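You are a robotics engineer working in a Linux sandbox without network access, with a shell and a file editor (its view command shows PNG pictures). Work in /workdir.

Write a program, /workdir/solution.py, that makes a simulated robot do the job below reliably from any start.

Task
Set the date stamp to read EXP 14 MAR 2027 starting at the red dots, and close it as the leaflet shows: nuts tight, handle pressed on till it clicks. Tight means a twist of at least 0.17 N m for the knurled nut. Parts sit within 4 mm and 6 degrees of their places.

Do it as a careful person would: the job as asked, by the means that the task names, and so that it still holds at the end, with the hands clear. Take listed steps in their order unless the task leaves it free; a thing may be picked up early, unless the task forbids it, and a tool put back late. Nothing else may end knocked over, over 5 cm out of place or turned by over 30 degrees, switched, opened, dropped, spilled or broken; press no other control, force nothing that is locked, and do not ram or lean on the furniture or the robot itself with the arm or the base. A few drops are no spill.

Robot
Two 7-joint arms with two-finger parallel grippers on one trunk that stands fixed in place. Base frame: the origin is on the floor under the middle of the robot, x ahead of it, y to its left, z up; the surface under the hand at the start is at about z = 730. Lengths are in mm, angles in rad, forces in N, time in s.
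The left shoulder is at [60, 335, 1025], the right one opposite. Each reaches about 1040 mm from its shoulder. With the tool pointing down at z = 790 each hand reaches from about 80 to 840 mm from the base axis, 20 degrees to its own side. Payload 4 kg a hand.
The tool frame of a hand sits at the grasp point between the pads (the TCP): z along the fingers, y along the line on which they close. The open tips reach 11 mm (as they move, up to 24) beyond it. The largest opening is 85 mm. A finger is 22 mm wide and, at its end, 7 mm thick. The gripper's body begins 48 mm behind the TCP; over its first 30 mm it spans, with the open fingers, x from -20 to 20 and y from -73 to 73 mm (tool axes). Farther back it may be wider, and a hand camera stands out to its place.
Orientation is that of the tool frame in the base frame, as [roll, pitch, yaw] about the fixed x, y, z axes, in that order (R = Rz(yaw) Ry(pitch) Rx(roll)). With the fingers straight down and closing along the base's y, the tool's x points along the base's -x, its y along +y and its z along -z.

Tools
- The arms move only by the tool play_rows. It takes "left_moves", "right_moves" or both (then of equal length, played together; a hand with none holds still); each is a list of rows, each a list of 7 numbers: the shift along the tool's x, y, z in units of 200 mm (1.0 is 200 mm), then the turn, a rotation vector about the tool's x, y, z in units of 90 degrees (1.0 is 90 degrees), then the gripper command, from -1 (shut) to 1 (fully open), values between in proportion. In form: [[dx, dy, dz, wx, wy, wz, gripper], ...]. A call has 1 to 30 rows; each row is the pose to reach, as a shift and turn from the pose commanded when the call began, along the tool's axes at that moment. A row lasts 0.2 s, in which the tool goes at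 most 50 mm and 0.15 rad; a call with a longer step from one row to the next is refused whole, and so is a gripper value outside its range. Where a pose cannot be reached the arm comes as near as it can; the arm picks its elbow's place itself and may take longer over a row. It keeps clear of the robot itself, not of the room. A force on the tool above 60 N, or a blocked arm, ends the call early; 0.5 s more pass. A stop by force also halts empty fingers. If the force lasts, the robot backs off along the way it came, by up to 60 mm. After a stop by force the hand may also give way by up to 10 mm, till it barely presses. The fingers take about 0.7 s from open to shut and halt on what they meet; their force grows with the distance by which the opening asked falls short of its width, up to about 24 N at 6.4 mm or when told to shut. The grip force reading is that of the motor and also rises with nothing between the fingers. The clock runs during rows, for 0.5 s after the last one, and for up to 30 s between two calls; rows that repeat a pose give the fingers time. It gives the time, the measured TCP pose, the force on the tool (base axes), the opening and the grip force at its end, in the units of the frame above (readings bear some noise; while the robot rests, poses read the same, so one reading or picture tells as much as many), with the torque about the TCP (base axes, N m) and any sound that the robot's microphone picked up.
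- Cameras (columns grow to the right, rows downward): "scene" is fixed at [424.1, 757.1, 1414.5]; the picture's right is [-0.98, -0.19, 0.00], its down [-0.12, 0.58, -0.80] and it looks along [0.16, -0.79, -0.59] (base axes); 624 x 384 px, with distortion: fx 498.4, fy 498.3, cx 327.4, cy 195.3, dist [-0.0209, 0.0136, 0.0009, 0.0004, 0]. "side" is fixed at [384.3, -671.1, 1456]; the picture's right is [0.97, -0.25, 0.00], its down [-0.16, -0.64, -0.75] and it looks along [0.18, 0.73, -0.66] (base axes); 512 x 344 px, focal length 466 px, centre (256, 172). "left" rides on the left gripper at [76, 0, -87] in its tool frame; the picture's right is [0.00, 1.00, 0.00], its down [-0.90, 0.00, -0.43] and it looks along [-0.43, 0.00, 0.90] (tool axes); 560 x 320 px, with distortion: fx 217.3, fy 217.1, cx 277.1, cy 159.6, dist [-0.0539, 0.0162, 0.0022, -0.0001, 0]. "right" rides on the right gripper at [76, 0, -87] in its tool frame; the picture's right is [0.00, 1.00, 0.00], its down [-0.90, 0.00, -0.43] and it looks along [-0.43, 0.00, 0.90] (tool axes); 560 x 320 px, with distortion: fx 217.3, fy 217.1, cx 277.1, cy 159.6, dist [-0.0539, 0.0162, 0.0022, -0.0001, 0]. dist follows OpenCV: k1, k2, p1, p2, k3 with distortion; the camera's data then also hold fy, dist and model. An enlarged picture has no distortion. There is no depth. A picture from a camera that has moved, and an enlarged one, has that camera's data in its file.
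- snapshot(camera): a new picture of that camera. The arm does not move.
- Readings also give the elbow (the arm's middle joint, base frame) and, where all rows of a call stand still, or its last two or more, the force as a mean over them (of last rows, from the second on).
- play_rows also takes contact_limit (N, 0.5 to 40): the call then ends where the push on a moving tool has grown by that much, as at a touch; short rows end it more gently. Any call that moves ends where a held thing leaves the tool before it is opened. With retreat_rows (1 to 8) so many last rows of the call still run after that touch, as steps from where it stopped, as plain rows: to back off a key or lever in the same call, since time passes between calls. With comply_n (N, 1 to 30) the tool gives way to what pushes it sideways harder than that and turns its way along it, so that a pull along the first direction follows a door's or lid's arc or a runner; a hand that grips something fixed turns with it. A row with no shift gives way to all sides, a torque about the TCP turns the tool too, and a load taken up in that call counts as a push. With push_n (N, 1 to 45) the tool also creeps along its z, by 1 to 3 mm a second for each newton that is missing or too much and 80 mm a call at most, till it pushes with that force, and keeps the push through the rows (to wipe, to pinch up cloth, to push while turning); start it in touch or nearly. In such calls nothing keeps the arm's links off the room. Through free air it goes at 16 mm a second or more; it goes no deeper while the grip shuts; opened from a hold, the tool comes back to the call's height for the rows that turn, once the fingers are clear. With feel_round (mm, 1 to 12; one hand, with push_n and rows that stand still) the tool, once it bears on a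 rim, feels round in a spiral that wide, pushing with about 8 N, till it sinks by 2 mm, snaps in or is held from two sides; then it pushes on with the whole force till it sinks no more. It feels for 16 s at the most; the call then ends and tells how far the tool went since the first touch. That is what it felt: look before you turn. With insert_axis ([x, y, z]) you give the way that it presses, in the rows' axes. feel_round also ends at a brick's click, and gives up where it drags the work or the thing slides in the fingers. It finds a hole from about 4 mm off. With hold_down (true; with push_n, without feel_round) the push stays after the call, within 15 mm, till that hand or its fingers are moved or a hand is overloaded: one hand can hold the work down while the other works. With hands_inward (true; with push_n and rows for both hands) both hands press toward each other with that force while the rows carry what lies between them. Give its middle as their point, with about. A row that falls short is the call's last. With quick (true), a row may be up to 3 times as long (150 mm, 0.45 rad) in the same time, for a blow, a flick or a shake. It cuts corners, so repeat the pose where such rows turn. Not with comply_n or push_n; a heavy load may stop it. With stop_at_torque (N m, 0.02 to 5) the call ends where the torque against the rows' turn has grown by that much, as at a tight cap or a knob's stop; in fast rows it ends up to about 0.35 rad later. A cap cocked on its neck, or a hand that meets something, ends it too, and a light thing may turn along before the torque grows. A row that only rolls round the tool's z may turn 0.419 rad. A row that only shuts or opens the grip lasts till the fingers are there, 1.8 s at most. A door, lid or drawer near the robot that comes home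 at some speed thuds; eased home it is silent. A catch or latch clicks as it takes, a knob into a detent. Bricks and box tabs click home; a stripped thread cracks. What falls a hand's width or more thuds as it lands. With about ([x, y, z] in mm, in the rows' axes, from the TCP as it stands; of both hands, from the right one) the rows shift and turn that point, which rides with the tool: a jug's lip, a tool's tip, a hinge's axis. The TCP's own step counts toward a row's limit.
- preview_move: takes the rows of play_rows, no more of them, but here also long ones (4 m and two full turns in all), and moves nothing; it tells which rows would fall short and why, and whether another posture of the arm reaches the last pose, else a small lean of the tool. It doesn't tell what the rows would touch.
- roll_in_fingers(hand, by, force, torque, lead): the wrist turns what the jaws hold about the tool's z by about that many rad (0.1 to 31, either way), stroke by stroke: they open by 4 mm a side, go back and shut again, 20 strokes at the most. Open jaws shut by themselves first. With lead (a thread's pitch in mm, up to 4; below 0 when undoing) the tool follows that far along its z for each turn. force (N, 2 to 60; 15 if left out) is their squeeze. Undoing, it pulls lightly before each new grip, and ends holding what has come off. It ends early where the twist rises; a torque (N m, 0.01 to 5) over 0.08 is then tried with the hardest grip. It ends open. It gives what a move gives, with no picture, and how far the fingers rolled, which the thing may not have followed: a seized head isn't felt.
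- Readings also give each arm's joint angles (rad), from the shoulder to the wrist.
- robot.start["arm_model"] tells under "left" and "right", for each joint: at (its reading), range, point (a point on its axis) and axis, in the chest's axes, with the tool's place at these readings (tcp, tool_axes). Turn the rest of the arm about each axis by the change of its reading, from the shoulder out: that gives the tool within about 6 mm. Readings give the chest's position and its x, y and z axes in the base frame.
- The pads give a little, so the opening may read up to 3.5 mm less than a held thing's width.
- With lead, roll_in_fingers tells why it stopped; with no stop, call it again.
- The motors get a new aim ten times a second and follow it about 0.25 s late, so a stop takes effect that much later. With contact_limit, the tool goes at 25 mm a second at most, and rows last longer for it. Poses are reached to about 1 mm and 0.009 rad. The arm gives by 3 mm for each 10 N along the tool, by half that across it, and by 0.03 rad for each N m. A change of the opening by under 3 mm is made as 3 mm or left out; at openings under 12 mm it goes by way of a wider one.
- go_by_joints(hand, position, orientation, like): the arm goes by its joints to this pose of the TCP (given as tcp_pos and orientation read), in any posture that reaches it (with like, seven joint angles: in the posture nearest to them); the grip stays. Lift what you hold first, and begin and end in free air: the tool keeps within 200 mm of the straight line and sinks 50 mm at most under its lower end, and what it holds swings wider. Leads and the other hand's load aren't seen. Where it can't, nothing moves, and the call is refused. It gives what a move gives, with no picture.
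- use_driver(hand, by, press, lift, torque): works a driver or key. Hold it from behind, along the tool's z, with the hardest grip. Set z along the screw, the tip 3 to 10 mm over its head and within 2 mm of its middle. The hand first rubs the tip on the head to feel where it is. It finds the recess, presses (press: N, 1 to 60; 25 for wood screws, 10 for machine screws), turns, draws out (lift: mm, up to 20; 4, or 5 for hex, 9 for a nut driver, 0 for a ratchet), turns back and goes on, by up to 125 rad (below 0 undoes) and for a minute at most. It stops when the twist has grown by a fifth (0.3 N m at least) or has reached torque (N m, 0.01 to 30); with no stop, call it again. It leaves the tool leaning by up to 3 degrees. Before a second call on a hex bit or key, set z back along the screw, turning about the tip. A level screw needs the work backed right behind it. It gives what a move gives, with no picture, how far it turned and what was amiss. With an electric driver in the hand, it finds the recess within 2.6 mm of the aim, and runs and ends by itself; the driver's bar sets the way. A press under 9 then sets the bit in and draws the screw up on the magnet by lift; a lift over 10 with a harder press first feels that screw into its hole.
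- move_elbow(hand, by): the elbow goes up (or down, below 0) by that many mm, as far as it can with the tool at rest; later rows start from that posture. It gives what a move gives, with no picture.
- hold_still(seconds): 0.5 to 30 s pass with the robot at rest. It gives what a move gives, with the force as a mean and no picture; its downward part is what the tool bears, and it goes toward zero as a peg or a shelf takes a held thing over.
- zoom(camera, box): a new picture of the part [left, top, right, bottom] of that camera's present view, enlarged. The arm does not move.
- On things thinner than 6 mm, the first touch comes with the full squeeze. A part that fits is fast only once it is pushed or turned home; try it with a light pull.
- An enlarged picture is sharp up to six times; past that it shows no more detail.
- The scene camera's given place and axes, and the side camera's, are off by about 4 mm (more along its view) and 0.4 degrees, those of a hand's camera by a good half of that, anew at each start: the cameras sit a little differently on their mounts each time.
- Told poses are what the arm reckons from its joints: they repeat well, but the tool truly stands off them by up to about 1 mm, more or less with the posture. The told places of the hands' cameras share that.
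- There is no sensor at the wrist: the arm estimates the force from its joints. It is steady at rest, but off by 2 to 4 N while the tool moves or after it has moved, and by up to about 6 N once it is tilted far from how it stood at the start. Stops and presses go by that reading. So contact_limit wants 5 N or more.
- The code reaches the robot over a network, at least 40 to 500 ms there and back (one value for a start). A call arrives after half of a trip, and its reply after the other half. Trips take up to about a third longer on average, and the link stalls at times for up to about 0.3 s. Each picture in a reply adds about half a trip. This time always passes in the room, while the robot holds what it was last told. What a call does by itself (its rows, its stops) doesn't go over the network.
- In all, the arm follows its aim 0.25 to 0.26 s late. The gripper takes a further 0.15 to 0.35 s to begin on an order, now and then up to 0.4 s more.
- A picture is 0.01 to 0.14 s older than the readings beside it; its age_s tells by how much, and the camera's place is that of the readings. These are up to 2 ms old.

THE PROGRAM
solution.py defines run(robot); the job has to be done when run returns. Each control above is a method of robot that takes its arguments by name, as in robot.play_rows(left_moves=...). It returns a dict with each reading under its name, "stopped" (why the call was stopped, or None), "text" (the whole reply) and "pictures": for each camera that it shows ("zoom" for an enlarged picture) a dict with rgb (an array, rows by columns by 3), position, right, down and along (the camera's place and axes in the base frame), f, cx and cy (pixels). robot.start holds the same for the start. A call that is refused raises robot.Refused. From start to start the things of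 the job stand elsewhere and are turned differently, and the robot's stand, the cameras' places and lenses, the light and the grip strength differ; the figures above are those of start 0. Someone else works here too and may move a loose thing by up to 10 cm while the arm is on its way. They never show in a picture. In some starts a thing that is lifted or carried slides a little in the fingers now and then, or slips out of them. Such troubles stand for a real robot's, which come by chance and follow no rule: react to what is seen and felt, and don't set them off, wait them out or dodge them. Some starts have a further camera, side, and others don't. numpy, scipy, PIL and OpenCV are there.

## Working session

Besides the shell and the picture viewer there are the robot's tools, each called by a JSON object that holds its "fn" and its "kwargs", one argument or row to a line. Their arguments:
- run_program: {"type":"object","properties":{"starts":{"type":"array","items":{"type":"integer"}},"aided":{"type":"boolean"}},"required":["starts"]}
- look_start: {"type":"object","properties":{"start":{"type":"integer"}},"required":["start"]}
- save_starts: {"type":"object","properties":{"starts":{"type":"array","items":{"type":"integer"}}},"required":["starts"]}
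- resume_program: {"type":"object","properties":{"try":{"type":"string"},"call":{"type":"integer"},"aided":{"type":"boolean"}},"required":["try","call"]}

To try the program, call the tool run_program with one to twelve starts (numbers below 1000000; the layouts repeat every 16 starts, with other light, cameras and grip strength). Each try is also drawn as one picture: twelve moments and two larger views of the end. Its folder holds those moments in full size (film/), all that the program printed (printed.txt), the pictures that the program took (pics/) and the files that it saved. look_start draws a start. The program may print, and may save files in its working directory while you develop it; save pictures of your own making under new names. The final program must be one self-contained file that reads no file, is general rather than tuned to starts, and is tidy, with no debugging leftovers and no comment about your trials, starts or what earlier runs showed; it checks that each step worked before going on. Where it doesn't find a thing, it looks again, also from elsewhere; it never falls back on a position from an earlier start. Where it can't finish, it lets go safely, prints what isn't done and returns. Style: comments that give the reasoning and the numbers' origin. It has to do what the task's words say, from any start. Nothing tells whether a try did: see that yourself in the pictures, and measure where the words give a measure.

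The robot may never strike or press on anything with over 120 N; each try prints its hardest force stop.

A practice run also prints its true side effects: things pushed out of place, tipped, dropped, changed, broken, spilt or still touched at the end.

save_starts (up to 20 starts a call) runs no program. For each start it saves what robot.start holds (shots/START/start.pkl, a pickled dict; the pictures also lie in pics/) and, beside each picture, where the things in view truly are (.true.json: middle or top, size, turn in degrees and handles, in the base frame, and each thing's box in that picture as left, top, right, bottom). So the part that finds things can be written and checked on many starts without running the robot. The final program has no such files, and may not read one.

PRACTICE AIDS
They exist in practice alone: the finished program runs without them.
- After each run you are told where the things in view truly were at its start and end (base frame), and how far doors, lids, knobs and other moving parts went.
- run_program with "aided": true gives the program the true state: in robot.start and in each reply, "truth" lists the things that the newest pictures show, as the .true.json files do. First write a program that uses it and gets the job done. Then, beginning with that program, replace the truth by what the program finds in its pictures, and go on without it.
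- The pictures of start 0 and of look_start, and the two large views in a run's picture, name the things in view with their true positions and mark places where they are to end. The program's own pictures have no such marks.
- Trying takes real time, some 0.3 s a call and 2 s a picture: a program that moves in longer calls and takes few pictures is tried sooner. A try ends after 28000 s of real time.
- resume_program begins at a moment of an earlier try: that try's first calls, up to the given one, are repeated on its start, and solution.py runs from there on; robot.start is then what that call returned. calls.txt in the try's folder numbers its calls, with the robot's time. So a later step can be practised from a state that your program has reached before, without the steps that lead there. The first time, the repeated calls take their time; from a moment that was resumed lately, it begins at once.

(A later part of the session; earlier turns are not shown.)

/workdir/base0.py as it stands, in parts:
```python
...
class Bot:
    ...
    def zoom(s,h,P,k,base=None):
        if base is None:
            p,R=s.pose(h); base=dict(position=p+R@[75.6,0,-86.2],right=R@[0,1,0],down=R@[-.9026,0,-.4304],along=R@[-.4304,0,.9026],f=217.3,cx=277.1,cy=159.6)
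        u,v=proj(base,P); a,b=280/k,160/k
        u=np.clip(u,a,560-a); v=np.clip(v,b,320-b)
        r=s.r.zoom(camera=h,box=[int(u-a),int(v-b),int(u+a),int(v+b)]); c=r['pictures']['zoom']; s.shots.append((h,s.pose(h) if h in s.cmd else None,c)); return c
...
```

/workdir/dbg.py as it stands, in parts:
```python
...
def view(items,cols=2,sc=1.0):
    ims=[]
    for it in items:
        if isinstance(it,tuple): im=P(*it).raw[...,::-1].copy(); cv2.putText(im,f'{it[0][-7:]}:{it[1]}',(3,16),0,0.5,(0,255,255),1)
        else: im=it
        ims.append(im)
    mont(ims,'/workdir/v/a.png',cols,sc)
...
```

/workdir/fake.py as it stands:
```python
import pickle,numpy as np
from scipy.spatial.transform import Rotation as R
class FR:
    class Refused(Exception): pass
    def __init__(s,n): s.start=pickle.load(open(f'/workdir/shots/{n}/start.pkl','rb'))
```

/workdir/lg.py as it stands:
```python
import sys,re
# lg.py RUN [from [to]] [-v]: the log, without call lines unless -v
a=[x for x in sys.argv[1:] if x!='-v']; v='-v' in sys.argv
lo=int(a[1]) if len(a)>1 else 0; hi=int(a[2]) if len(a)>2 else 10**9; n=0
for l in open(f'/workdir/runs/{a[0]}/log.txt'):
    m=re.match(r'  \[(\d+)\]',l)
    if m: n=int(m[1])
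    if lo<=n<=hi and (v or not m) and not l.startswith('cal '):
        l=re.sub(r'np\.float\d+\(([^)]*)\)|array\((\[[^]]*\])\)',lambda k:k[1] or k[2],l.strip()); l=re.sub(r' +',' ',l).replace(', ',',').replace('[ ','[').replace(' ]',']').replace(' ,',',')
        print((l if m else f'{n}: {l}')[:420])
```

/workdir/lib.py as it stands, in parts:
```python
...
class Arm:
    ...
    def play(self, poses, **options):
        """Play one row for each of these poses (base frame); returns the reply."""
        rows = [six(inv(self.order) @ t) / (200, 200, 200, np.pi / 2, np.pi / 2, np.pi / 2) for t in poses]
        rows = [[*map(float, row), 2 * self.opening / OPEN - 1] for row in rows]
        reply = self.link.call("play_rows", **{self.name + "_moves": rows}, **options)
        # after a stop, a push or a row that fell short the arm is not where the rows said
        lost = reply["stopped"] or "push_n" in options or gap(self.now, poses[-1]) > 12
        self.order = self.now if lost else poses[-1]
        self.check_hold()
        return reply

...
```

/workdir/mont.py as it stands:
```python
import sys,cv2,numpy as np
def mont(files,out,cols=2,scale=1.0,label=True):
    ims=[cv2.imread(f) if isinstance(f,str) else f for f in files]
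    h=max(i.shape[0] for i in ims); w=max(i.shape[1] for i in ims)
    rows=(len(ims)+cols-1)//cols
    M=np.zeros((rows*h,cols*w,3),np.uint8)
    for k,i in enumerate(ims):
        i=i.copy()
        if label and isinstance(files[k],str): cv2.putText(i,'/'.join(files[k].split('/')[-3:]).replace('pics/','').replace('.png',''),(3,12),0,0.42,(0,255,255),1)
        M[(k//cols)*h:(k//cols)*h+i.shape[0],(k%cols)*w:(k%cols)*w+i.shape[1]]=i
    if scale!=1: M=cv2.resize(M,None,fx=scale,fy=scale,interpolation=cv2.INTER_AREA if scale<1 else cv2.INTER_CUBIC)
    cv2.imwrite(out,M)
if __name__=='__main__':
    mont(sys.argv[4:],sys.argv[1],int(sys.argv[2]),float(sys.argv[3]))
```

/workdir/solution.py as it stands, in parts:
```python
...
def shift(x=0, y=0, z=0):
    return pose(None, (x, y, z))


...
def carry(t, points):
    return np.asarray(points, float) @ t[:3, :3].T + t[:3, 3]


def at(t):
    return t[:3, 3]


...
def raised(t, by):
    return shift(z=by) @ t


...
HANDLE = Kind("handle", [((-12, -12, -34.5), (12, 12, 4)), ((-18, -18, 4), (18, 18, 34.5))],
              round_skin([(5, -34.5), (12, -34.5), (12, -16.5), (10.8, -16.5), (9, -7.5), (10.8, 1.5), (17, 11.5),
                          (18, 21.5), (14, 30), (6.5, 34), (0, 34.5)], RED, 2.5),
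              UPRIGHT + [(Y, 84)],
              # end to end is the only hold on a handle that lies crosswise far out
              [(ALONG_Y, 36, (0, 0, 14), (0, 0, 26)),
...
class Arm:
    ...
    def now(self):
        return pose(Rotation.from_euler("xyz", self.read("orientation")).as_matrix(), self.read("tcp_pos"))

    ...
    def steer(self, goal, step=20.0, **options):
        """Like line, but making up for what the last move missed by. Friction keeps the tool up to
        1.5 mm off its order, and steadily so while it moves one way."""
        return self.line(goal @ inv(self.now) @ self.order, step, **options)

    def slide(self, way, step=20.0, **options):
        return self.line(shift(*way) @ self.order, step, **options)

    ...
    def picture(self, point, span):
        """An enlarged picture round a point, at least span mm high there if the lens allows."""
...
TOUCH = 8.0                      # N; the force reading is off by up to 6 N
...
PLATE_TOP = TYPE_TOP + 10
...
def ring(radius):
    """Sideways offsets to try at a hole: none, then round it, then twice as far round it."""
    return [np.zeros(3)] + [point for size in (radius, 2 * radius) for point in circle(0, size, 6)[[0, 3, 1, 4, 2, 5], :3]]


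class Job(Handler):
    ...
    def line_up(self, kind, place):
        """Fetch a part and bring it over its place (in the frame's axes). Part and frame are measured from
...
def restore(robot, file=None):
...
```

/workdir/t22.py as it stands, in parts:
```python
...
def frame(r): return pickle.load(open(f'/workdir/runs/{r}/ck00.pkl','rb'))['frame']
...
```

```bash
cd /workdir && python3 lg.py 020_start34 | awk '/== done 8 /{f=1} f' | cut -c1-200 | head -90
```

```text
341: == done 8 at call 341
343: stock wedge[496,-219,757]/0:0.99
350: views ([495.8,-219.3,754.4],0,0.99) ([495.8,-219.3,754.4],0,0.99) ([495.8,-219.3,754.4],0,0.99)
350: pick wedge right [495.8 -219.3 754.4] [490.8 -221.6 780.9] [25. 0.] 38.0 [5.5 0. 26.5] 0.57
354: seen ([0.36,-0.15,0.],-0.54,0.84)
357: seen ([-0.01,0.09,0.],0.35,1.0)
363: held ([0.1,-0.,-0.],[0.,0.,0.],0.88)
364: local [-0.83 0.73 0.] 0.87
366: seat [-0.59 0.09 -0.87] [3.5 0. 0.]
367: slid [-1.99 0.39 16.23]
369: seat [-0. -0.01 -2.07] [0.2 0. 0.]
373: check ([-1.86,0.19,4.05],0.9)
373: MISSED the wedge does not sit in its place
381: stock 5[565,60,759]/0:0.91 3[645,-214,759]/0:0.92 handle[713,-142,759]/84:0.82 nut[716,196,755]/90:0.74 plate[749,11,748]/0:0.93
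388: stray ('wedge',[68.2,-1.,1.],0,0.87)
396: views ([694.2,-43.5,761.2],0,0.54) ([694.2,-43.5,761.2],0,0.54) ([694.2,-43.5,761.2],0,0.54)
396: MISSED the wedge cannot be taken where it is
404: stock 5[565,60,759]/0:0.91 3[645,-214,759]/0:0.93 handle[713,-142,759]/84:0.82 nut[716,196,755]/90:0.74 plate[749,11,748]/0:0.93
411: stray ('wedge',[68.4,-1.3,1.],0,0.86)
420: views ([694.,-43.5,761.6],0,0.57) ([694.3,-43.,760.8],0,0.63) ([694.,-43.5,761.7],0,0.57)
420: MISSED the wedge cannot be taken where it is
428: stock 5[565,60,759]/0:0.91 3[645,-214,759]/0:0.93 handle[713,-142,759]/84:0.82 nut[716,196,749]/0:0.58 plate[749,12,748]/0:0.93
435: stray ('wedge',[68.4,-1.,1.],0,0.86)
466: stock 3[645,-215,759]/0:0.92 MAY[555,-140,759]/0:0.93 5[565,60,759]/0:0.93 handle[714,-143,759]/84:0.80 nut[716,197,749]/0:0.65 nut[808,272,749]/0:0.60 plate[749,11,748]/0:0.91
474: views ([694.1,-43.8,761.8],0,0.64) ([694.1,-43.8,761.7],0,0.64) ([694.1,-43.8,761.8],0,0.64)
474: pick wedge right [694.1 -43.8 761.8] [694.1 -51.4 790.8] [90. 4.] 38.0 [7.5 0. 29.] 0.4
478: seen ([0.41,0.42,0.],-0.87,0.78)
481: seen ([-0.27,-0.12,0.],0.27,0.71)
484: put [554.8 -15.3 756.9] [90. 4.]
486: held ([-0.48,-0.,0.],[0.,0.,0.],0.83)
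491: stock 5[565,59,759]/0:0.99 wedge[555,-15,757]/0:0.97
491: pick wedge right [554.8 -15.1 756.9] [555. -20.6 783.4] [91. 0.] 38.0 [5.5 0. 26.5] 0.57
493: seen ([0.17,1.11,0.],-0.48,1.0)
496: seen ([0.28,0.61,0.],0.42,0.97)
502: held ([0.06,0.,0.],[0.,0.,0.],0.98)
503: local [-0.7 0.83 0.] 0.87
505: seat [-0.49 -0.24 -2.6] [3.5 0. 0.]
506: slid [-2.59 -0.13 16.1]
508: seat [-0.1 0.77 9.4] [0.2 0. 0.]
511: seat [-0.1 0.47 9.6] [0.2 0.6 0.]
514: seat [-0.3 0.77 9.6] [0.2 -0.6 0.]
517: seat [-0.2 0.37 10.4] [0.2 1.3 0.]
520: seat [0.2 0.17 13.6] [0.2 -1.3 0.]
524: seat [0.4 0.17 9.4] [-1 0 0]
527: seat [0.2 0.17 9.4] [-1. 0.6 0.]
530: seat [0.4 -0.03 9.8] [-1. -0.6 0.]
533: seat [0.4 0.47 9.9] [-1. 1.3 0.]
536: seat [0.3 0.27 13.5] [-1. -1.3 0.]
540: seat [0.3 -0.73 13.5] [1.5 0. 0.]
544: seat [-0.2 0.47 0.6] [1.5 0.6 0.]
548: check ([0.87,0.65,3.02],0.99)
548: MISSED the wedge does not sit in its place
556: stock 5[565,60,759]/0:0.92 3[644,-214,759]/0:0.93 handle[713,-142,759]/84:0.82 nut[716,196,749]/0:0.58 plate[749,11,748]/0:0.93
563: stray ('wedge',[69.,-0.5,1.],0,0.9)
594: stock 3[645,-215,759]/0:0.93 MAY[554,-140,759]/0:0.93 5[565,59,759]/0:0.93 handle[714,-143,759]/84:0.80 nut[438,-20,743]/90:0.23 nut[716,197,749]/0:0.65 nut[807,273,749]/0:0.62 plate[749,11,748]/
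602: views ([695.2,-45.2,761.9],0,0.62) ([695.3,-45.2,761.9],0,0.59) ([695.3,-45.2,761.9],0,0.59)
602: pick wedge right [695.2 -45.2 761.9] [695.2 -50.7 788.4] [90. 0.] 38.0 [5.5 0. 26.5] 0.57
606: seen ([0.09,0.54,0.],-0.34,0.87)
609: seen ([-0.38,-0.02,0.],0.83,0.82)
614: held ([-0.03,-0.,-0.],[0.,0.,0.],0.88)
615: local [-0.3 0.42 0.] 0.9
617: seat [-0.19 -0.24 -1.98] [3.5 0. 0.]
618: slid [-1.79 -0.03 16.22]
620: seat [-0. -0.13 -1.28] [0.2 0. 0.]
624: check ([-3.29,-0.44,5.3],0.76)
624: MISSED the wedge does not sit in its place
632: stock 5[565,59,759]/0:0.91 3[645,-214,759]/0:0.93 handle[713,-143,759]/84:0.82 nut[716,196,749]/0:0.58 plate[749,12,748]/0:0.93
639: stray ('wedge',[68.2,-1.2,1.],0,0.87)
670: stock 3[645,-215,759]/0:0.93 MAY[555,-140,759]/0:0.93 5[565,59,759]/0:0.93 handle[714,-143,759]/84:0.80 nut[716,197,749]/0:0.66 nut[808,273,749]/0:0.61 plate[749,11,748]/0:0.90
678: views ([694.,-44.,761.4],0,0.63) ([694.,-44.,761.4],0,0.63) ([694.,-44.,761.4],0,0.63)
678: pick wedge right [694. -44. 761.4] [693.9 -51.5 790.5] [90. 4.] 38.0 [7.5 0. 29.] 0.4
682: seen ([0.02,0.39,0.],-0.85,0.71)
685: seen ([-0.04,0.32,0.],3.96,0.57)
688: put [554.8 -15.3 756.9] [90. 4.]
690: held ([0.46,0.,-0.],[0.,0.,0.],0.9)
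696: stock 5[565,59,759]/0:0.99 wedge[555,-14,757]/0:0.98
696: pick wedge right [555. -14.5 756.9] [554.9 -20. 783.4] [89. 0.] 38.0 [5.5 0. 26.5] 0.57
698: seen ([0.29,0.8,0.],0.71,1.0)
701: seen ([0.27,0.89,0.],0.01,1.0)
707: held ([-0.21,-0.,-0.],[0.,0.,0.],0.98)
708: local [-0.76 0.96 0.] 0.87
710: seat [-0.99 -0.18 -1.1] [3.5 0. 0.]
711: slid [-2.69 0.23 17.3]
713: seat [0.4 0.43 0.4] [0.2 0. 0.]
717: check ([1.84,0.26,0.33],0.94)
717: == done 9 at call 717
719: stock nut[715,196,755]/90:0.67 plate[749,11,748]/0:0.96
719: pick plate right [748.6 11.2 747.9] [744.9 10.9 781.6] [4. 10.] 24.0 [0. 3.6 33.7] 1.0
722: seen ([0.59,-1.2,0.],0.24,0.74)
725: seen ([0.12,2.27,0.],-0.15,0.74)
```

```bash
cd /workdir && for s in 40 42 44 43 45 37 33 20 23 30; do echo "== $s"; python3 lg.py 020_start$s | awk '/== done 8 /{f=1} /== done 9 /{f=0} f' | grep "pick\|held\|local\|seat\|slid\|check\|MISSED" | sed 's/^[0-9]*: //; s/,\[0.,0.,0.\]//' | awk '$1=="pick"{print $1,$3,$4,$5,$6,$10,$11,$13,$14,$15,$16; next}1' | tr '\n' '|' | cut -c1-800; echo; done
```

```text
== 40
pick right [582.1 69. 757.] [-24. 0.] [5.5 0. 26.5] 0.57|held ([-0.47,0.,0.],0.9)|local [-0.73 0.79 0.] 0.89|seat [-0.06 -1.1 -1.8] [3.5 0. 0.]|slid [-2.86 -0.88 15.7]|seat [-0.1 0.22 0.6] [0.2 0. 0.]|check ([1.07,0.24,0.07],0.84)|

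== 42
pick right [564.6 -85.4 756.7] [96. 0.] [5.5 0. 26.5] 0.57|held ([1.12,-0.,-0.],1.0)|local [0.05 -0.48 0.] 0.88|seat [-0.36 -0.69 -1.4] [3.5 0. 0.]|slid [-2.86 -0.87 16.4]|seat [-0.19 1.23 13.3] [0.2 0. 0.]|seat [-0.39 0.53 13.3] [0.2 0.6 0.]|seat [0.2 0.83 0.6] [0.2 -0.6 0.]|check ([0.82,0.31,0.12],0.82)|

== 44
pick right [833.7 -100.9 756.4] [-24. 20.] [12.4 0. 17.9] 0.83|held ([-1.,-0.,0.],1.0)|pick right [386.1 -166.7 756.4] [1. 0.] [5.5 0. 26.5] 0.57|held ([-0.68,-0.,-0.],1.0)|local [-0.64 0.07 0.] 0.85|seat [0.23 0.45 -1.1] [3.5 0. 0.]|slid [-2.87 0.37 17.]|seat [0.6 0.57 13.2] [0.2 0. 0.]|seat [0.3 0.17 13.3] [0.2 0.6 0.]|seat [0.1 0.47 0.6] [0.2 -0.6 0.]|check ([0.81,0.07,0.12],0.88)|

== 43
pick right [877.9 -79.5 754.9] [5. 30.] [0. 11.7 23.4] 1.0|held ([-0.33,-0.,-0.],1.0)|pick left [455.1 -114.7 757.7] [1. 0.] [5.5 0. 26.5] 0.57|held ([0.77,-0.,0.],0.95)|local [-0.27 0.49 0.] 0.97|seat [0.04 -0.5 -1.11] [3.5 0. 0.]|slid [-2.160e+00 -1.000e-02 1.669e+01]|seat [0.2 -0.31 0.39] [0.2 0. 0.]|check ([1.12,0.,0.36],0.96)|

== 45
pick right [568.9 119.4 756.8] [-12. 0.] [5.5 0. 26.5] 0.57|MISSED the wedge has moved|pick right [571.4 30.6 756.8] [-12. 0.] [5.5 0. 26.5] 0.57|held ([-0.08,-0.,0.],0.74)|local [0.68 -0.19 0.] 0.82|seat [-0.17 0.01 -1.1] [3.5 0. 0.]|slid [-2.47 0.21 16.8]|seat [-0.5 -0.49 0.6] [0.2 0. 0.]|check ([0.63,0.03,0.18],0.99)|

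== 37
pick right [496.8 -265.9 754.5] [54. 0.] [5.5 0. 26.5] 0.57|held ([0.41,0.,0.],1.0)|local [-0.3 0.62 0.] 0.85|seat [0.03 -0.85 -2.29] [3.5 0. 0.]|slid [-1.67 -0.74 15.91]|seat [-0.1 -0.04 -2.39] [0.2 0. 0.]|check ([-2.96,0.33,5.43],0.93)|MISSED the wedge does not sit in its place|MISSED the wedge cannot be taken where it is|pick right [693.8 -93.5 762.3] [90. 10.] [10.5 0. 28.1] 0.36|held ([-0.44,-0.,0.],1.0)|pick right [533.9 -64.6 757.4] [92. 0.] [5.5 0. 26.5] 0.57|held ([0.24,0.,0.],0.8)|local [-0.47 0.78 0.] 0.87|seat [-0.69 -0.48 -2.1] [3.5 0. 0.]|slid [-2.19 -0.27 16.2]|seat [-0.2 0.73 8.8] [0.2 0. 0.]|seat [-0.1 0.43 -0.] [0.2 0.6 0.]|check ([0.18,0.54,-0.04],0.94)|

== 33
pick left [510.9 124.4 754.5] [-62. 0.] [5.5 0. 26.5] 0.57|held ([-0.31,0.,0.],1.0)|local [0.08 1.3 0.] 0.92|seat [0.12 -0.5 -2.39] [3.5 0. 0.]|slid [-2.48 -0.52 15.41]|seat [0.2 -0.22 -0.59] [0.2 0. 0.]|check ([-1.98,-0.21,6.17],0.79)|MISSED the wedge does not sit in its place|MISSED the wedge cannot be taken where it is|pick right [693.6 6.6 761.7] [89. 10.] [10.5 0. 28.1] 0.36|MISSED the wedge left the fingers|pick right [695.3 5.9 759.6] [90. 4.] [7.5 0. 29.] 0.4|held ([-1.09,-0.,-0.],0.69)|pick right [554.5 -4.1 756.6] [91. 0.] [5.5 0. 26.5] 0.57|held ([0.08,-0.,-0.],1.0)|local [-0.49 -0.41 0.] 0.82|seat [-0.27 0.08 -2.4] [3.5 0. 0.]|slid [-2.67 -0.24 15.8]|seat [-0.2 0.46 0.6] [0.2 0. 0.]|check ([0.55,-0.44,0.2],0.96)|

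== 20
pick right [739.2 -136.8 753.9] [100. 0.] [-0. -0. 26.5] 1.0|held ([0.8,0.,-0.],0.96)|pick left [456.1 -114.4 757.8] [-1. 0.] [5.5 0. 26.5] 0.57|held ([1.26,0.,-0.],1.0)|local [0.08 -0.67 0.] 0.77|seat [0.09 0.13 -1.1] [3.5 0. 0.]|slid [-2.11 -0.57 17.9]|seat [0.2 0.73 13.3] [0.2 0. 0.]|seat [0.3 -0.57 9.] [0.2 0.6 0.]|seat [0.1 0.03 8.1] [0.2 -0.6 0.]|seat [0.6 0.43 9.2] [0.2 1.3 0.]|seat [0.4 0.43 13.4] [0.2 -1.3 0.]|seat [-0.2 -0.37 13.1] [-1 0 0]|seat [-0.5 -0.47 13.2] [-1. 0.6 0.]|seat [0.7 0.23 13.] [-1. -0.6 0.]|seat [1. -0.07 8.4] [-1. 1.3 0.]|seat [0.9 -0.37 13.] [-1. -1.3 0.]|seat [0. -0.07 12.7] [1.5 0. 0.]|seat [0.4 0.33 11.8] [1.5 0.6 0.]|seat [0.1 -0.27 12.9] [1.5 -0.6 0.]|seat [-0.6 -0.67 0.] [1.5 1.3 0.]|check ([1.41,0.7,0.16],0.81)|

== 23
pick left [653.2 214. 757.2] [51. 0.] [-0. 0. 21.] 1.0|held ([-0.03,0.,-0.],1.0)|pick right [574.5 -63.4 757.2] [90. 0.] [5.5 0. 26.5] 0.57|held ([-0.13,0.,0.],0.77)|local [-0.86 0.99 0.] 0.84|seat [0.11 -0.16 -1.5] [3.5 0. 0.]|slid [-2.89 0.77 17.2]|seat [-0.3 -0.03 13.2] [0.2 0. 0.]|seat [-0.2 1.07 13.6] [0.2 0.6 0.]|seat [-0. 0.37 0.4] [0.2 -0.6 0.]|check ([1.54,-0.13,0.18],0.82)|

== 30
MISSED the wedge is not where it was|pick right [712. -206.2 754.8] [51. 20.] [14.2 0. 23.] 0.47|held ([0.75,-0.,-0.],1.0)|pick left [556.3 -4.5 757.1] [-88. 0.] [5.5 0. 26.5] 0.57|held ([-0.07,-0.,0.],0.9)|local [0.19 0.89 0.] 0.88|seat [-0.26 0.26 -1.2] [3.5 0. 0.]|slid [-2.46 0.17 16.9]|seat [0.1 -0.53 0.4] [0.2 0. 0.]|check ([-1.41,0.26,4.92],0.88)|MISSED the wedge does not sit in its place|pick left [695.7 6.3 761.7] [90. 0.] [5.5 0. 26.5] 0.57|held ([-0.02,0.,0.],1.0)|local [0.01 0.83 0.] 0.88|seat [-0.62 -0.06 -1.07] [3.5 0. 0.]|slid [-1.92 -0.05 16.83]|seat [-0.1 -0.05 -1.97] [0.2 0. 0.]|check ([-2.55,0.05,4.27],0.87)|MISSED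 the wedge does not sit in its place|pick right [696.2 6.8 761.8] [90. 10.] [10.5 0. 28.1] 0.36|held ([0.18,-0.,0.],1.0)|pick left [555.8 -4.4 757.1] [-89. 0.] 
```

```bash
cd /workdir && python3 lg.py 020_start34 726 900 | cut -c1-180 | head -60
```

```text
731: held ([-0.48,-1.21,-0.],[0.,-0.,-0.2],0.61)
732: local [-0.72 0.87 0.] 0.93
737: seat [-0.45 0.18 9.7] [0. 0. 0.]
740: seat [0.35 -0.43 10.7] [1.1 0. 0.]
743: seat [0.45 0.38 10.4] [-1.1 0. 0.]
746: seat [-0.1 0.32 0.3] [0.6 1. 0.]
748: == done 10 at call 748
750: stock nut[716,197,749]/0:0.90
750: pick nut left [716.1 196.7 749.4] [716.1 196.7 770.4] [-17. 0.] 40.0 [-0. 0. 21.] 0.9
754: seen ([0.83,-0.27,0.],0.91,0.84)
757: seen ([0.29,-0.32,0.],0.0,0.95)
763: held ([-0.1,0.87,-0.],[0.,0.,0.],0.91)
764: local [-0.29 -0.76 0.] 0.65
768: seat [1.37 -0.37 13.6] [0. 0. 0.]
771: seat [-0.13 1.23 14.4] [1.2 0. 0.]
774: seat [-0.13 1.24 14.5] [-1.2 0. 0.]
777: seat [0.08 0.59 14.4] [0.6 1. 0.]
780: seat [-0.53 0.57 14.7] [-0.6 -1. 0.]
783: seat [-0.42 0.3 14.8] [-0.6 1. 0.]
786: seat [0.17 0.57 14.8] [0.6 -1. 0.]
789: seat [-0.23 0.43 13.5] [2.4 0. 0.]
792: seat [-0.53 0.74 15.1] [-2.4 0. 0.]
795: seat [0.68 0.05 13.1] [1.2 2.1 0.]
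798: seat [0.87 1.71 15.2] [-1.2 -2.1 0.]
801: seat [0.38 1.46 15.2] [-1.2 2.1 0.]
804: seat [0.37 1.61 15.1] [1.2 -2.1 0.]
805: MISSED the nut does not go into its place
806: put [554.8 -15.3 749.4] [-30. 0.]
808: held ([1.25,-0.22,-0.],[0.,0.,0.],0.8)
810: put [554.8 -15.3 749.4] [-60. 0.]
812: held ([-0.14,-0.04,0.],[0.,0.,0.],0.89)
814: put [554.8 -15.3 749.4] [0. 0.]
816: held ([0.54,-0.12,-0.],[0.,0.,0.],0.68)
818: put [554.8 -15.3 749.4] [-90. 0.]
820: held ([-0.18,0.15,-0.],[0.,0.,0.],0.73)
822: put [554.8 -15.3 749.4] [30. 0.]
824: held ([0.24,-0.34,-0.],[0.,0.,0.],0.8)
826: put [554.8 -15.3 749.4] [-120. 0.]
828: held ([0.34,0.06,-0.],[0.,0.,0.],0.61)
830: put [554.8 -15.3 749.4] [60. 0.]
832: held ([0.54,-0.08,0.],[0.,0.,0.],0.75)
834: put [554.8 -15.3 749.4] [-150. 0.]
836: held ([0.21,0.08,-0.],[0.,0.,0.],0.67)
838: put [554.8 -15.3 749.4] [90. 0.]
840: held ([1.11,-0.11,0.],[0.,0.,0.],0.76)
842: put [554.8 -15.3 749.4] [-180. 0.]
844: held ([-1.21,-0.09,0.],[0.,0.,0.],0.74)
846: put [554.8 -15.3 749.4] [120. 0.]
848: MISSED the left arm was stopped on its way
848: put [554.8 -15.3 749.4] [120. 0.]
849: MISSED the left arm was stopped on its way
849: put [554.8 -15.3 749.4] [120. 0.]
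851: held ([-0.86,-0.17,-0.],[0.,0.,0.],0.64)
853: put [554.8 -15.3 749.4] [150. 0.]
856: held ([-0.24,-0.1,0.],[0.,0.,0.],0.49)
858: put [594.8 -55.2 749.4] [-30. 0.]
861: held None
863: put [594.8 -55.2 749.4] [-60. 0.]
865: held None
870: stock 1[608,-12,759]/0:0.99 EXP[588,-18,759]/0:0.99 4[622,-9,759]/0:0.99 MAR[643,-3,759]/0:0.90 nut[593,-52,749]/0:1.00
```

```bash
cd /workdir && python3 lg.py 020_start34 757 812 -v | grep -v "^[0-9]*: seat" | cut -c1-150 | sed "s/{'contact_limit': 8.0}/CL/; s/play_rows/pr/" | awk 'NR<22 || NR>42'; python3 - <<'E'
from dbg import *
view([('020_start34',n) for n in (750,757,763,764,808,812)],3,0.8)
E
```

```text
[757] picture left f561.1
757: seen ([0.29,-0.32,0.],0.0,0.95)
[758] 1535.5 pr left p[716.4,195.6,771.0] F[0.2,-0.2,0.7] T[-0.23,-0.04,0.01] w40.0 g0.0
[759] 1537.1 pr left p[716.5,195.7,771.2] F[2.7,-1.1,-0.5] T[-0.03,0.27,0.07] w24.8 g36.7
[760] picture left f561.1
[761] 1539.2 pr left p[716.7,195.7,821.8] F[0.3,-0.2,-1.3] T[-0.13,-0.08,-0.11] w24.8 g36.9
[762] 1540.6 go_by_joints left p[694.4,118.9,865.0] F[2.6,-0.9,0.0] T[-0.06,0.39,0.16] w24.8 g36.8
[763] picture left f566.1
763: held ([-0.1,0.87,-0.],[0.,0.,0.],0.91)
[764] picture left f407.4
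764: local [-0.29 -0.76 0.] 0.65
[765] 1542.9 pr left CL p[693.8,118.7,845.2] F[1.6,-0.3,0.0] T[-0.11,0.25,0.19] w24.8 g36.2
[766] 1544.1 pr left CL p[694.5,119.9,838.7] F[2.0,-2.1,-0.7] T[0.1,0.26,0.22] w24.8 g36.5
[767] 1545.0 pr left CL p[693.8,119.0,833.9] F[1.6,-1.3,0.9] T[0.18,0.08,0.24] w24.8 g37.0
[768] 1546.7 pr left CL p[693.5,117.8,829.3] F[1.8,-1.9,-6.3] T[-0.13,-0.08,-0.09] w24.4 g37.3 stopped in row 5 (left hand)
[769] 1547.7 pr left p[693.4,119.2,836.5] F[1.6,-0.2,-1.9] T[-0.26,0.02,-0.12] w24.4 g36.5
[770] 1548.6 pr left CL p[694.5,118.2,832.8] F[0.9,-0.4,-3.1] T[-0.1,0.01,-0.09] w24.4 g36.5
[771] 1550.4 pr left CL p[695.1,118.1,830.1] F[1.8,-1.2,0.7] T[0.02,0.0,0.13] w24.4 g36.5 stopped in row 5 (left hand): the
[772] 1551.4 pr left p[693.4,118.1,834.6] F[1.4,-2.5,-3.7] T[0.22,0.11,0.0] w24.4 g36.2
[773] 1552.3 pr left CL p[694.5,120.0,833.6] F[1.3,-1.9,-2.0] T[-0.06,0.05,-0.04] w24.4 g37.3
[774] 1554.2 pr left CL p[695.1,120.5,830.2] F[1.2,-1.4,-1.1] T[0.05,0.16,0.04] w24.0 g36.9 stopped in row 6 (left hand): t
[796] 1581.1 pr left p[694.9,118.0,833.6] F[1.8,-1.0,-3.7] T[0.34,0.18,-0.03] w23.6 g36.5
[797] 1582.0 pr left CL p[692.6,119.3,831.4] F[1.8,-1.1,-5.4] T[0.28,0.11,0.01] w23.6 g36.8
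[798] 1583.6 pr left CL p[693.5,119.5,830.9] F[-0.1,0.4,0.1] T[-0.22,-0.1,0.04] w23.6 g36.7 stopped in row 4 (left hand): t
[799] 1584.5 pr left p[691.4,120.6,835.5] F[0.0,-0.3,-3.9] T[0.13,0.08,-0.03] w24.0 g36.8
[800] 1585.5 pr left CL p[696.6,119.8,833.5] F[2.3,0.0,-2.1] T[-0.09,0.27,0.04] w24.0 g36.6
[801] 1587.1 pr left CL p[697.4,120.0,830.9] F[1.1,1.0,0.1] T[-0.31,0.05,0.07] w23.6 g37.2 stopped in row 4 (left hand): th
[802] 1588.0 pr left p[695.9,119.7,835.8] F[-0.4,-1.6,-3.6] T[0.38,0.01,-0.27] w23.6 g36.3
[803] 1589.0 pr left CL p[692.9,119.0,833.6] F[1.8,0.4,-3.6] T[0.07,0.03,-0.11] w23.6 g37.0
[804] 1590.8 pr left CL p[693.4,117.6,830.8] F[0.6,1.2,-1.1] T[-0.31,0.0,-0.05] w23.6 g36.9 stopped in row 5 (left hand): t
[805] 1591.7 pr left p[692.1,119.2,835.3] F[0.7,-1.7,-5.6] T[0.44,0.07,-0.13] w23.6 g37.5
805: MISSED the nut does not go into its place
[806] 1593.5 pr left p[691.9,118.9,866.2] F[0.4,-1.4,-5.7] T[0.41,0.06,-0.22] w24.4 g37.0
806: put [554.8 -15.3 749.4] [-30. 0.]
[807] 1595.4 go_by_joints left p[555.8,-16.3,822.3] F[1.9,0.0,0.3] T[-0.21,-0.17,0.11] w23.6 g36.9
[808] picture left f561.1
808: held ([1.25,-0.22,-0.],[0.,0.,0.],0.8)
[809] 1597.2 pr left CL p[554.8,-15.7,821.9] F[0.0,-1.0,1.8] T[-0.07,-0.01,-0.05] w23.6 g36.4 stopped in row 3 (left hand):
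[810] 1598.2 pr left p[555.2,-15.4,822.3] F[1.0,-1.2,-1.3] T[-0.05,-0.03,-0.08] w23.6 g36.3
810: put [554.8 -15.3 749.4] [-60. 0.]
[811] 1600.6 go_by_joints left p[554.8,-15.4,822.0] F[0.8,-1.5,2.6] T[0.09,0.02,-0.03] w23.6 g36.6
[812] picture left f566.1
812: held ([-0.14,-0.04,0.],[0.,0.,0.],0.89)
```

View /workdir/v/a.png

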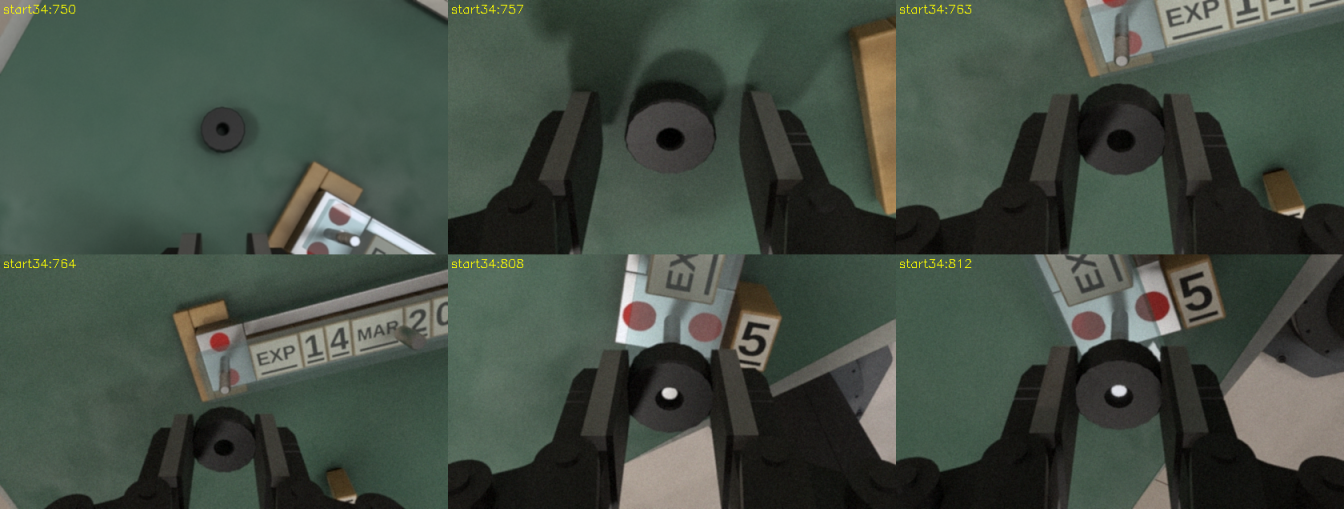

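```bash
cd /workdir && for r in runs/019* runs/020*; do r=$(basename $r); echo -n "$r: "; python3 lg.py $r | awk '/== done (10|12) /{f=1} /== done (11|13) /{f=0} f' | grep "seat\|== done" | sed 's/^[0-9]*: //; s/== done.*/N/' | awk '$1=="seat"{print $2,$3,$4; next}1' | tr '\n' '|' | cut -c1-150; echo -n "   H "; python3 lg.py $r | awk '/== done 15 /{f=1} f' | grep "seat" | awk '{print $5}' | tr -d ']' | tr '\n' ' ' | cut -c1-140; echo; done | grep -v "^$" | paste - - | cut -c1-260
```

```text
019_start16: N|[0.07 0.63 6.7]|N|[-0.43 0.13 6.]|	   H 1.4 
019_start17:    H 	019_start18:    H 
019_start19: N|[0.28 0.57 16.5]|[0.18 1.07 6.6]|N|[0.37 -0.71 6.1]|	   H 16.1 1.3 
019_start21:    H 	019_start22: N|[-0.02 1.03 6.3]|N|[-0.08 0.04 6.1]|
   H 1.9 	019_start24: N|[-0.21 0.27 6.2]|N|[-0.17 -0.13 6.]|
   H 1.9 	019_start25:    H 
019_start26:    H 	019_start27:    H 
019_start28:    H 	019_start29:    H 
020_start20: N|[-0.64 0.22 16.5]|[0.26 -0.88 6.4]|N|[-0.34 -0.54 6.]|	   H 16.1 16.2 16.4 16.3 16.5 16.6 16.4 16.6 16.8 16.8 16.7 16.7 16.7 16.5 1.3 
020_start23: N|[0.65 0.71 6.6]|N|[-0.09 0.48 6.1]|	   H 1.9 
020_start30: N|[0.08 0.32 6.]|N|[-0.2 0.29 6.2]|	   H 16.59 16.39 16.59 16.39 16.79 16.39 16.39 16.49 16.39 16.29 -0.21 
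020_start33: N|[-0.18 1.24 6.7]|N|[0.06 -0.21 5.7]|	   H 16.3 16.4 16.3 16.2 16.5 16.6 16.8 16.5 16.4 16.3 16.5 16.3 0.2 
020_start34: N|[1.37 -0.37 13.6]|[-0.13 1.23 14.4]|[-0.13 1.24 14.5]|[0.08 0.59 14.4]|[-0.53 0.57 14.7]|[-0.42 0.3 14.8]|[0.17 0.57 14.8]|[-0.23 0.43 13.5]|[-0.53 	   H 
020_start37: N|[0.93 0.5 6.5]|N|[0.12 0.71 6.]|	   H 1.79 
020_start40: N|[-0.16 -0.3 15.8]|[-0.26 1.1 6.4]|N|[0.22 0.72 6.]|	   H 16. 16.1 16.1 15.8 16.2 16.3 16.6 16.3 16.2 15.9 -0.9 
020_start41:    H 	020_start42: N|[0.42 0.69 6.2]|N|[0.16 0.45 6.1]|
   H 1.3 	020_start43: N|[0.74 -0.91 6.4]|N|[0.3 -0.39 6.]|
   H 16.1 16.1 16.4 16.2 16.3 16.4 16.4 16.4 16.3 1.61e+01 -0.8 	020_start44: N|[-0.17 0.82 16.49]|[0.02 0.32 6.49]|N|[0.08 -0.15 6.2]|
   H 16.3 1.3 	020_start45: N|[-0.37 0.35 6.4]|N|[-0.23 1.25 5.9]|
   H 16.2 16.3 16.2 1.63e+01 16.3 1.6e+01 16.1 16.3 16.2 15.8 16.3 15.9 16.5 1.4 	
```

```bash
cd /workdir && cat build.py; cat exp3.py | head -30; echo "020_start43" > resume.txt; cat > exph.py <<'E'

def run(robot):
    job, done = restore(robot, "/workdir/runs/020_start43/ck15.pkl")
    L = job.link.log
    def truth(arm):
        r = robot.snapshot(camera=arm.name)
        return [(t["centre"], t["tilt"], t["foot_top_z"]) for t in r["truth"] if "handle" in t["name"] or "plate" in t["name"]]
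    def scene(n, point):
        d = robot.start["pictures"].get("scene") or robot.snapshot(camera="scene")["pictures"]["scene"]
        v = np.array(point) - d["position"]
        x, y = d["cx"] + d["f"] * (v @ d["right"]) / (v @ d["along"]), d["cy"] + d["f"] * (v @ d["down"]) / (v @ d["along"])
        im = robot.zoom(camera="scene", box=[int(x - 52), int(y - 32), int(x + 52), int(y + 32)])["pictures"]["zoom"]["rgb"]
        cv2.imwrite(f"s{n}.png", im[..., ::-1])
    arm, tool, opening = job.line_up(HANDLE, (0, 0, PLATE_TOP + 34.5))
    heights = (30, 24, 19)
    for k, offset in enumerate(ring(1.2)[:9]):
        aim = shift(*job.frame[:3, :3] @ offset) @ tool
        for height in heights:
            if arm.steer(raised(aim, height), 6, contact_limit=TOUCH)["stopped"]:
                break
        else:
            L("before", truth(arm))
            arm.picture(carry(arm.now @ arm.held.pose, (0, 0, -30)), 50)
            arm.steer(raised(aim, -1.5), 3, contact_limit=TOUCH)
        proud = arm.now[2, 3] - tool[2, 3]
        L("seat", (at(arm.now) - at(aim)).round(2), np.round(offset, 1), truth(arm))
        arm.picture(carry(arm.now @ arm.held.pose, (0, 0, -30)), 50)
        scene(k, carry(job.frame, (0, 0, 50)))
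        if proud < 8:
            break
        arm.slide(6 * Z)
        heights = [proud + 2.5]
    arm.slide(40 * Z)
E
python3 build.py exph.py && tail -3 solution.py
```

```text
import glob,sys,re
final='final' in sys.argv
src=''.join(open(f).read() for f in sorted(glob.glob('/workdir/src/[0-9]*.py')))
if final:
    src=re.sub(r'#DBG<\n.*?#DBG>\n','',src,flags=re.S)
    src=''.join(l for l in src.splitlines(True) if not l.rstrip().endswith('#DBG'))
open('/workdir/lib.py','w').write(src)
extra=[a for a in sys.argv[1:] if a.endswith('.py')]
for e in extra: src+='\n'+open(e).read()
open('/workdir/solution.py','w').write(src.rstrip()+'\n')
def run(robot):
    b=Bench(robot); b.find_frame(); b.survey_board()
    import pickle; pickle.dump((b.frame,[a.mount for a in b.arms],[(t.kind.name,t.kind.half,t.pose) for t in b.things]),open('state.pkl','wb'))
        arm.slide(6 * Z)
        heights = [proud + 2.5]
    arm.slide(40 * Z)
```

{"fn": "resume_program", "kwargs": {
  "try": "020_start43",
  "call": 646,
  "aided": true
}}

```text
start 43: the program ran to its end; ended at 1530 s after 71 calls; force stops 0; side effects: stamp handle is still touched; picture: runs/021_start43/film.png
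truly, at the start (base frame, mm): expiry type block middle [450.0, -133.0, 758.0], turned 115.0 degrees; figure one type block middle [344.0, 95.0, 758.0], turned 50.0 degrees; figure four type block middle [342.0, -126.0, 758.0], turned 77.0 degrees; march type block middle [501.0, -128.0, 758.0], turned -121.0 degrees; figure two type block middle [729.0, -133.0, 758.0], turned 39.0 degrees; figure zero type block middle [376.0, 8.0, 758.0], turned 136.0 degrees; figure two type block middle [479.0, 96.0, 758.0], turned 147.0 degrees; figure seven type block middle [597.0, -112.0, 758.0], turned 58.0 degrees; brass wedge middle [878.0, -80.0, 756.0], turned -84.0 degrees; clear back plate middle [575.0, 140.0, 755.0], turned 0.0 degrees; knurled nut middle [294.0, 131.0, 748.0], turned 105.0 degrees; knurled nut middle [417.0, 130.0, 748.0], turned -117.0 degrees; stamp handle middle [793.0, 113.0, 757.0], turned 161.0 degrees; leaflet middle [575.0, 284.0, 875.0], turned 0.0 degrees; green work board middle [575.0, 120.0, 740.0], turned 0.0 degrees; stamp frame middle [575.0, 45.0, 772.0], turned 0.0 degrees
truly, at the end (base frame, mm): expiry type block middle [511.0, 45.0, 760.0], turned 0.0 degrees; figure one type block middle [532.0, 45.0, 760.0], turned 0.0 degrees; figure four type block middle [546.0, 45.0, 760.0], turned 0.0 degrees; march type block middle [567.0, 45.0, 760.0], turned 0.0 degrees; figure two type block middle [616.0, 45.0, 760.0], turned 0.0 degrees; figure zero type block middle [602.0, 45.0, 760.0], turned 0.0 degrees; figure two type block middle [588.0, 45.0, 760.0], turned 0.0 degrees; figure seven type block middle [630.0, 45.0, 760.0], turned 0.0 degrees; brass wedge middle [646.0, 44.0, 763.0], turned 180.0 degrees; clear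 back plate middle [576.0, 45.0, 790.0], turned 0.0 degrees; knurled nut middle [669.0, 45.0, 793.0], turned 116.0 degrees; knurled nut middle [481.0, 45.0, 794.0], turned -125.0 degrees; stamp handle middle [576.0, 45.0, 860.0], turned -48.0 degrees; stamp frame middle [575.0, 45.0, 772.0], turned 0.0 degrees; green work board middle [575.0, 120.0, 740.0], turned 0.0 degrees; figure five type block middle [540.0, -85.0, 758.0], turned 3.0 degrees
truly, parts that move: door lever turns from 0 (shut) to 40 (open) degrees: -0 at the start, -0 to -0 on the way, -0 at the end
```

```bash
cd /workdir; python3 lg.py 021_start43 | tail -12 | cut -c1-250; ls runs/021_start43 | tail -20
```

```text
677: put [395. 106. 778.2] [-60. 55.]
679: held ([2.,-0.33,-0.],[0.,0.,0.],0.72)
684: stock handle[396,106,778]/0:0.78
684: pick handle left [396.1 105.8 778.2] [396.1 105.8 814.9] [-33. 0.] 52.0 [-0. 0. 36.7] 1.0
688: seen ([-0.89,1.74,0.],-0.71,0.74)
691: seen ([0.82,-0.39,0.],-3.52,0.71)
696: held ([1.4,-0.73,-0.],[0.,0.,0.],0.65)
697: local [-0.03 -0.27 0.] 0.67
700: before [([576.0,46.0,790.0],0,[777.0,803.0]),([575.0,44.0,839.0],1,[804.0,874.0])]
702: seat [0.24 -0.86 16.1] [0. 0. 0.] [([576.0,46.0,790.0],0,[777.0,803.0]),([576.0,43.0,838.0],2,[802.0,873.0])]
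705: before [([576.0,46.0,790.0],0,[777.0,803.0]),([577.0,45.0,840.0],2,[804.0,875.0])]
707: seat [0.44 0.24 1.4] [1.2 0. 0.] [([576.0,45.0,790.0],0,[777.0,803.0]),([577.0,45.0,823.0],1,[788.0,858.0])]
p0666.pkl
p0670.pkl
p0673.pkl
p0676.pkl
p0679.pkl
p0684.pkl
p0688.pkl
p0691.pkl
p0693.pkl
p0696.pkl
p0697.pkl
p0701.pkl
p0703.pkl
p0706.pkl
p0708.pkl
pics
printed.txt
s0.png
s1.png
solution.py
```

```bash
cd /workdir && cat > exph.py <<'E'

def run(robot):
    job, done = restore(robot, "/workdir/runs/020_start43/ck15.pkl")
    L = job.link.log
    def truth(arm):
        r = robot.snapshot(camera=arm.name)
        return [(t["centre"], t["tilt"]) for t in r["truth"] if "handle" in t["name"]]
    arm, tool, opening = job.line_up(HANDLE, (0, 0, PLATE_TOP + 34.5))
    heights = (30, 24, 19)
    L("axes", tool[:3, :3].round(2).tolist())
    for k, offset in enumerate([(0, -3, 0)] * 3 + [(-3, 0, 0)] * 3 + [(0, 3, 0)] * 3+ [(3.5, 0, 0)] * 3):
        aim = shift(*job.frame[:3, :3] @ offset) @ tool
        for height in heights:
            if arm.steer(raised(aim, height), 6, contact_limit=TOUCH)["stopped"]:
                break
        else:
            L("before", at(arm.now), truth(arm))
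            arm.steer(raised(aim, -1.5), 3, contact_limit=TOUCH)
        proud = arm.now[2, 3] - tool[2, 3]
        L("seat", at(arm.now), round(proud, 1), np.round(offset, 1), truth(arm))
        arm.picture(carry(arm.now @ arm.held.pose, (0, 0, -30)), 50)
        arm.slide((22 - proud) * Z)
        heights = [19]
    arm.slide(40 * Z)
E
python3 build.py exph.py
```

```text
(no output)
```

{"fn": "resume_program", "kwargs": {
  "try": "020_start43",
  "call": 646,
  "aided": true
}}

```text
start 43: the program ran to its end; ended at 1560 s after 126 calls; force stops 0; side effects: stamp handle is still touched; picture: runs/022_start43/film.png
truly, at the start (base frame, mm): expiry type block middle [450.0, -133.0, 758.0], turned 115.0 degrees; figure one type block middle [344.0, 95.0, 758.0], turned 50.0 degrees; figure four type block middle [342.0, -126.0, 758.0], turned 77.0 degrees; march type block middle [501.0, -128.0, 758.0], turned -121.0 degrees; figure two type block middle [729.0, -133.0, 758.0], turned 39.0 degrees; figure zero type block middle [376.0, 8.0, 758.0], turned 136.0 degrees; figure two type block middle [479.0, 96.0, 758.0], turned 147.0 degrees; figure seven type block middle [597.0, -112.0, 758.0], turned 58.0 degrees; brass wedge middle [878.0, -80.0, 756.0], turned -84.0 degrees; clear back plate middle [575.0, 140.0, 755.0], turned 0.0 degrees; knurled nut middle [294.0, 131.0, 748.0], turned 105.0 degrees; knurled nut middle [417.0, 130.0, 748.0], turned -117.0 degrees; stamp handle middle [793.0, 113.0, 757.0], turned 161.0 degrees; leaflet middle [575.0, 284.0, 875.0], turned 0.0 degrees; green work board middle [575.0, 120.0, 740.0], turned 0.0 degrees; stamp frame middle [575.0, 45.0, 772.0], turned 0.0 degrees
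truly, at the end (base frame, mm): expiry type block middle [512.0, 46.0, 760.0], turned 0.0 degrees; figure one type block middle [533.0, 46.0, 760.0], turned 0.0 degrees; figure four type block middle [547.0, 45.0, 760.0], turned 0.0 degrees; march type block middle [568.0, 46.0, 760.0], turned 0.0 degrees; figure two type block middle [617.0, 45.0, 760.0], turned -1.0 degrees; figure zero type block middle [603.0, 45.0, 760.0], turned 0.0 degrees; figure two type block middle [589.0, 45.0, 760.0], turned 0.0 degrees; figure seven type block middle [631.0, 45.0, 760.0], turned -1.0 degrees; brass wedge middle [647.0, 45.0, 763.0], turned 180.0 degrees; clear back plate middle [576.0, 46.0, 790.0], turned -1.0 degrees; knurled nut middle [670.0, 45.0, 793.0], turned 116.0 degrees; knurled nut middle [482.0, 46.0, 794.0], turned -125.0 degrees; stamp handle middle [576.0, 46.0, 885.0], turned -45.0 degrees; stamp frame middle [576.0, 45.0, 772.0], turned 0.0 degrees; green work board middle [575.0, 120.0, 740.0], turned 0.0 degrees; figure five type block middle [540.0, -85.0, 758.0], turned 3.0 degrees
truly, parts that move: door lever turns from 0 (shut) to 40 (open) degrees: -0 at the start, -0 to -0 on the way, -0 at the end
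```

```bash
cd /workdir; python3 lg.py 022_start43 | tail -27 | cut -c1-150
```

```text
696: held ([1.14,-0.68,0.],[0.,0.,0.],0.66)
697: local [0.04 -0.28 0.] 0.68
697: axes [[0.86,-0.5,-0.0],[-0.5,-0.86,0.0],[-0.0,0.0,-1.0]]
700: before [574.9 39.9 878.9] [([575.0,40.0,840.0],1)]
701: seat [575.4 40. 876.3] 16.3 [0 -3 0] [([575.0,40.0,837.0],1)]
704: before [576.6 40.9 879.4] [([576.0,42.0,840.0],1)]
705: seat [576.3 40.8 876.1] 16.1 [0 -3 0] [([576.0,42.0,838.0],2)]
708: before [576.6 41.8 879.1] [([576.0,42.0,841.0],2)]
709: seat [576. 41.4 876.2] 16.2 [0 -3 0] [([575.0,42.0,838.0],4)]
712: before [572.6 44.2 879.3] [([572.0,45.0,841.0],4)]
713: seat [573.1 43.9 876.3] 16.3 [-3 0 0] [([571.0,45.0,838.0],5)]
716: before [573.3 44. 878.8] [([571.0,45.0,840.0],5)]
717: seat [573.2 44.7 876.8] 16.8 [-3 0 0] [([571.0,46.0,838.0],5)]
720: before [572.6 43.5 878.9] [([571.0,45.0,841.0],5)]
721: seat [572.9 43.6 876.5] 16.5 [-3 0 0] [([571.0,45.0,838.0],6)]
724: before [575.3 47.2 879.] [([573.0,48.0,841.0],6)]
725: seat [575.6 47. 876.6] 16.6 [0 3 0] [([574.0,48.0,838.0],6)]
728: before [576.1 48. 878.3] [([574.0,49.0,840.0],6)]
729: seat [575.7 46.8 876.5] 16.5 [0 3 0] [([573.0,49.0,839.0],7)]
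732: before [576.1 47.2 878.9] [([574.0,49.0,841.0],7)]
733: seat [576.2 47.5 876.6] 16.6 [0 3 0] [([574.0,50.0,839.0],8)]
736: before [579.3 43.9 879.3] [([577.0,46.0,841.0],8)]
737: seat [580.7 43.8 875.8] 15.8 [3.5 0. 0.] [([578.0,46.0,838.0],9)]
740: before [579.6 43.9 879.] [([577.0,46.0,841.0],9)]
741: seat [580.4 43.1 875.8] 15.8 [3.5 0. 0.] [([577.0,45.0,838.0],10)]
744: before [579.4 43.3 879.4] [([576.0,46.0,842.0],10)]
745: seat [579.5 43.5 875.8] 15.8 [3.5 0. 0.] [([577.0,46.0,838.0],10)]
```

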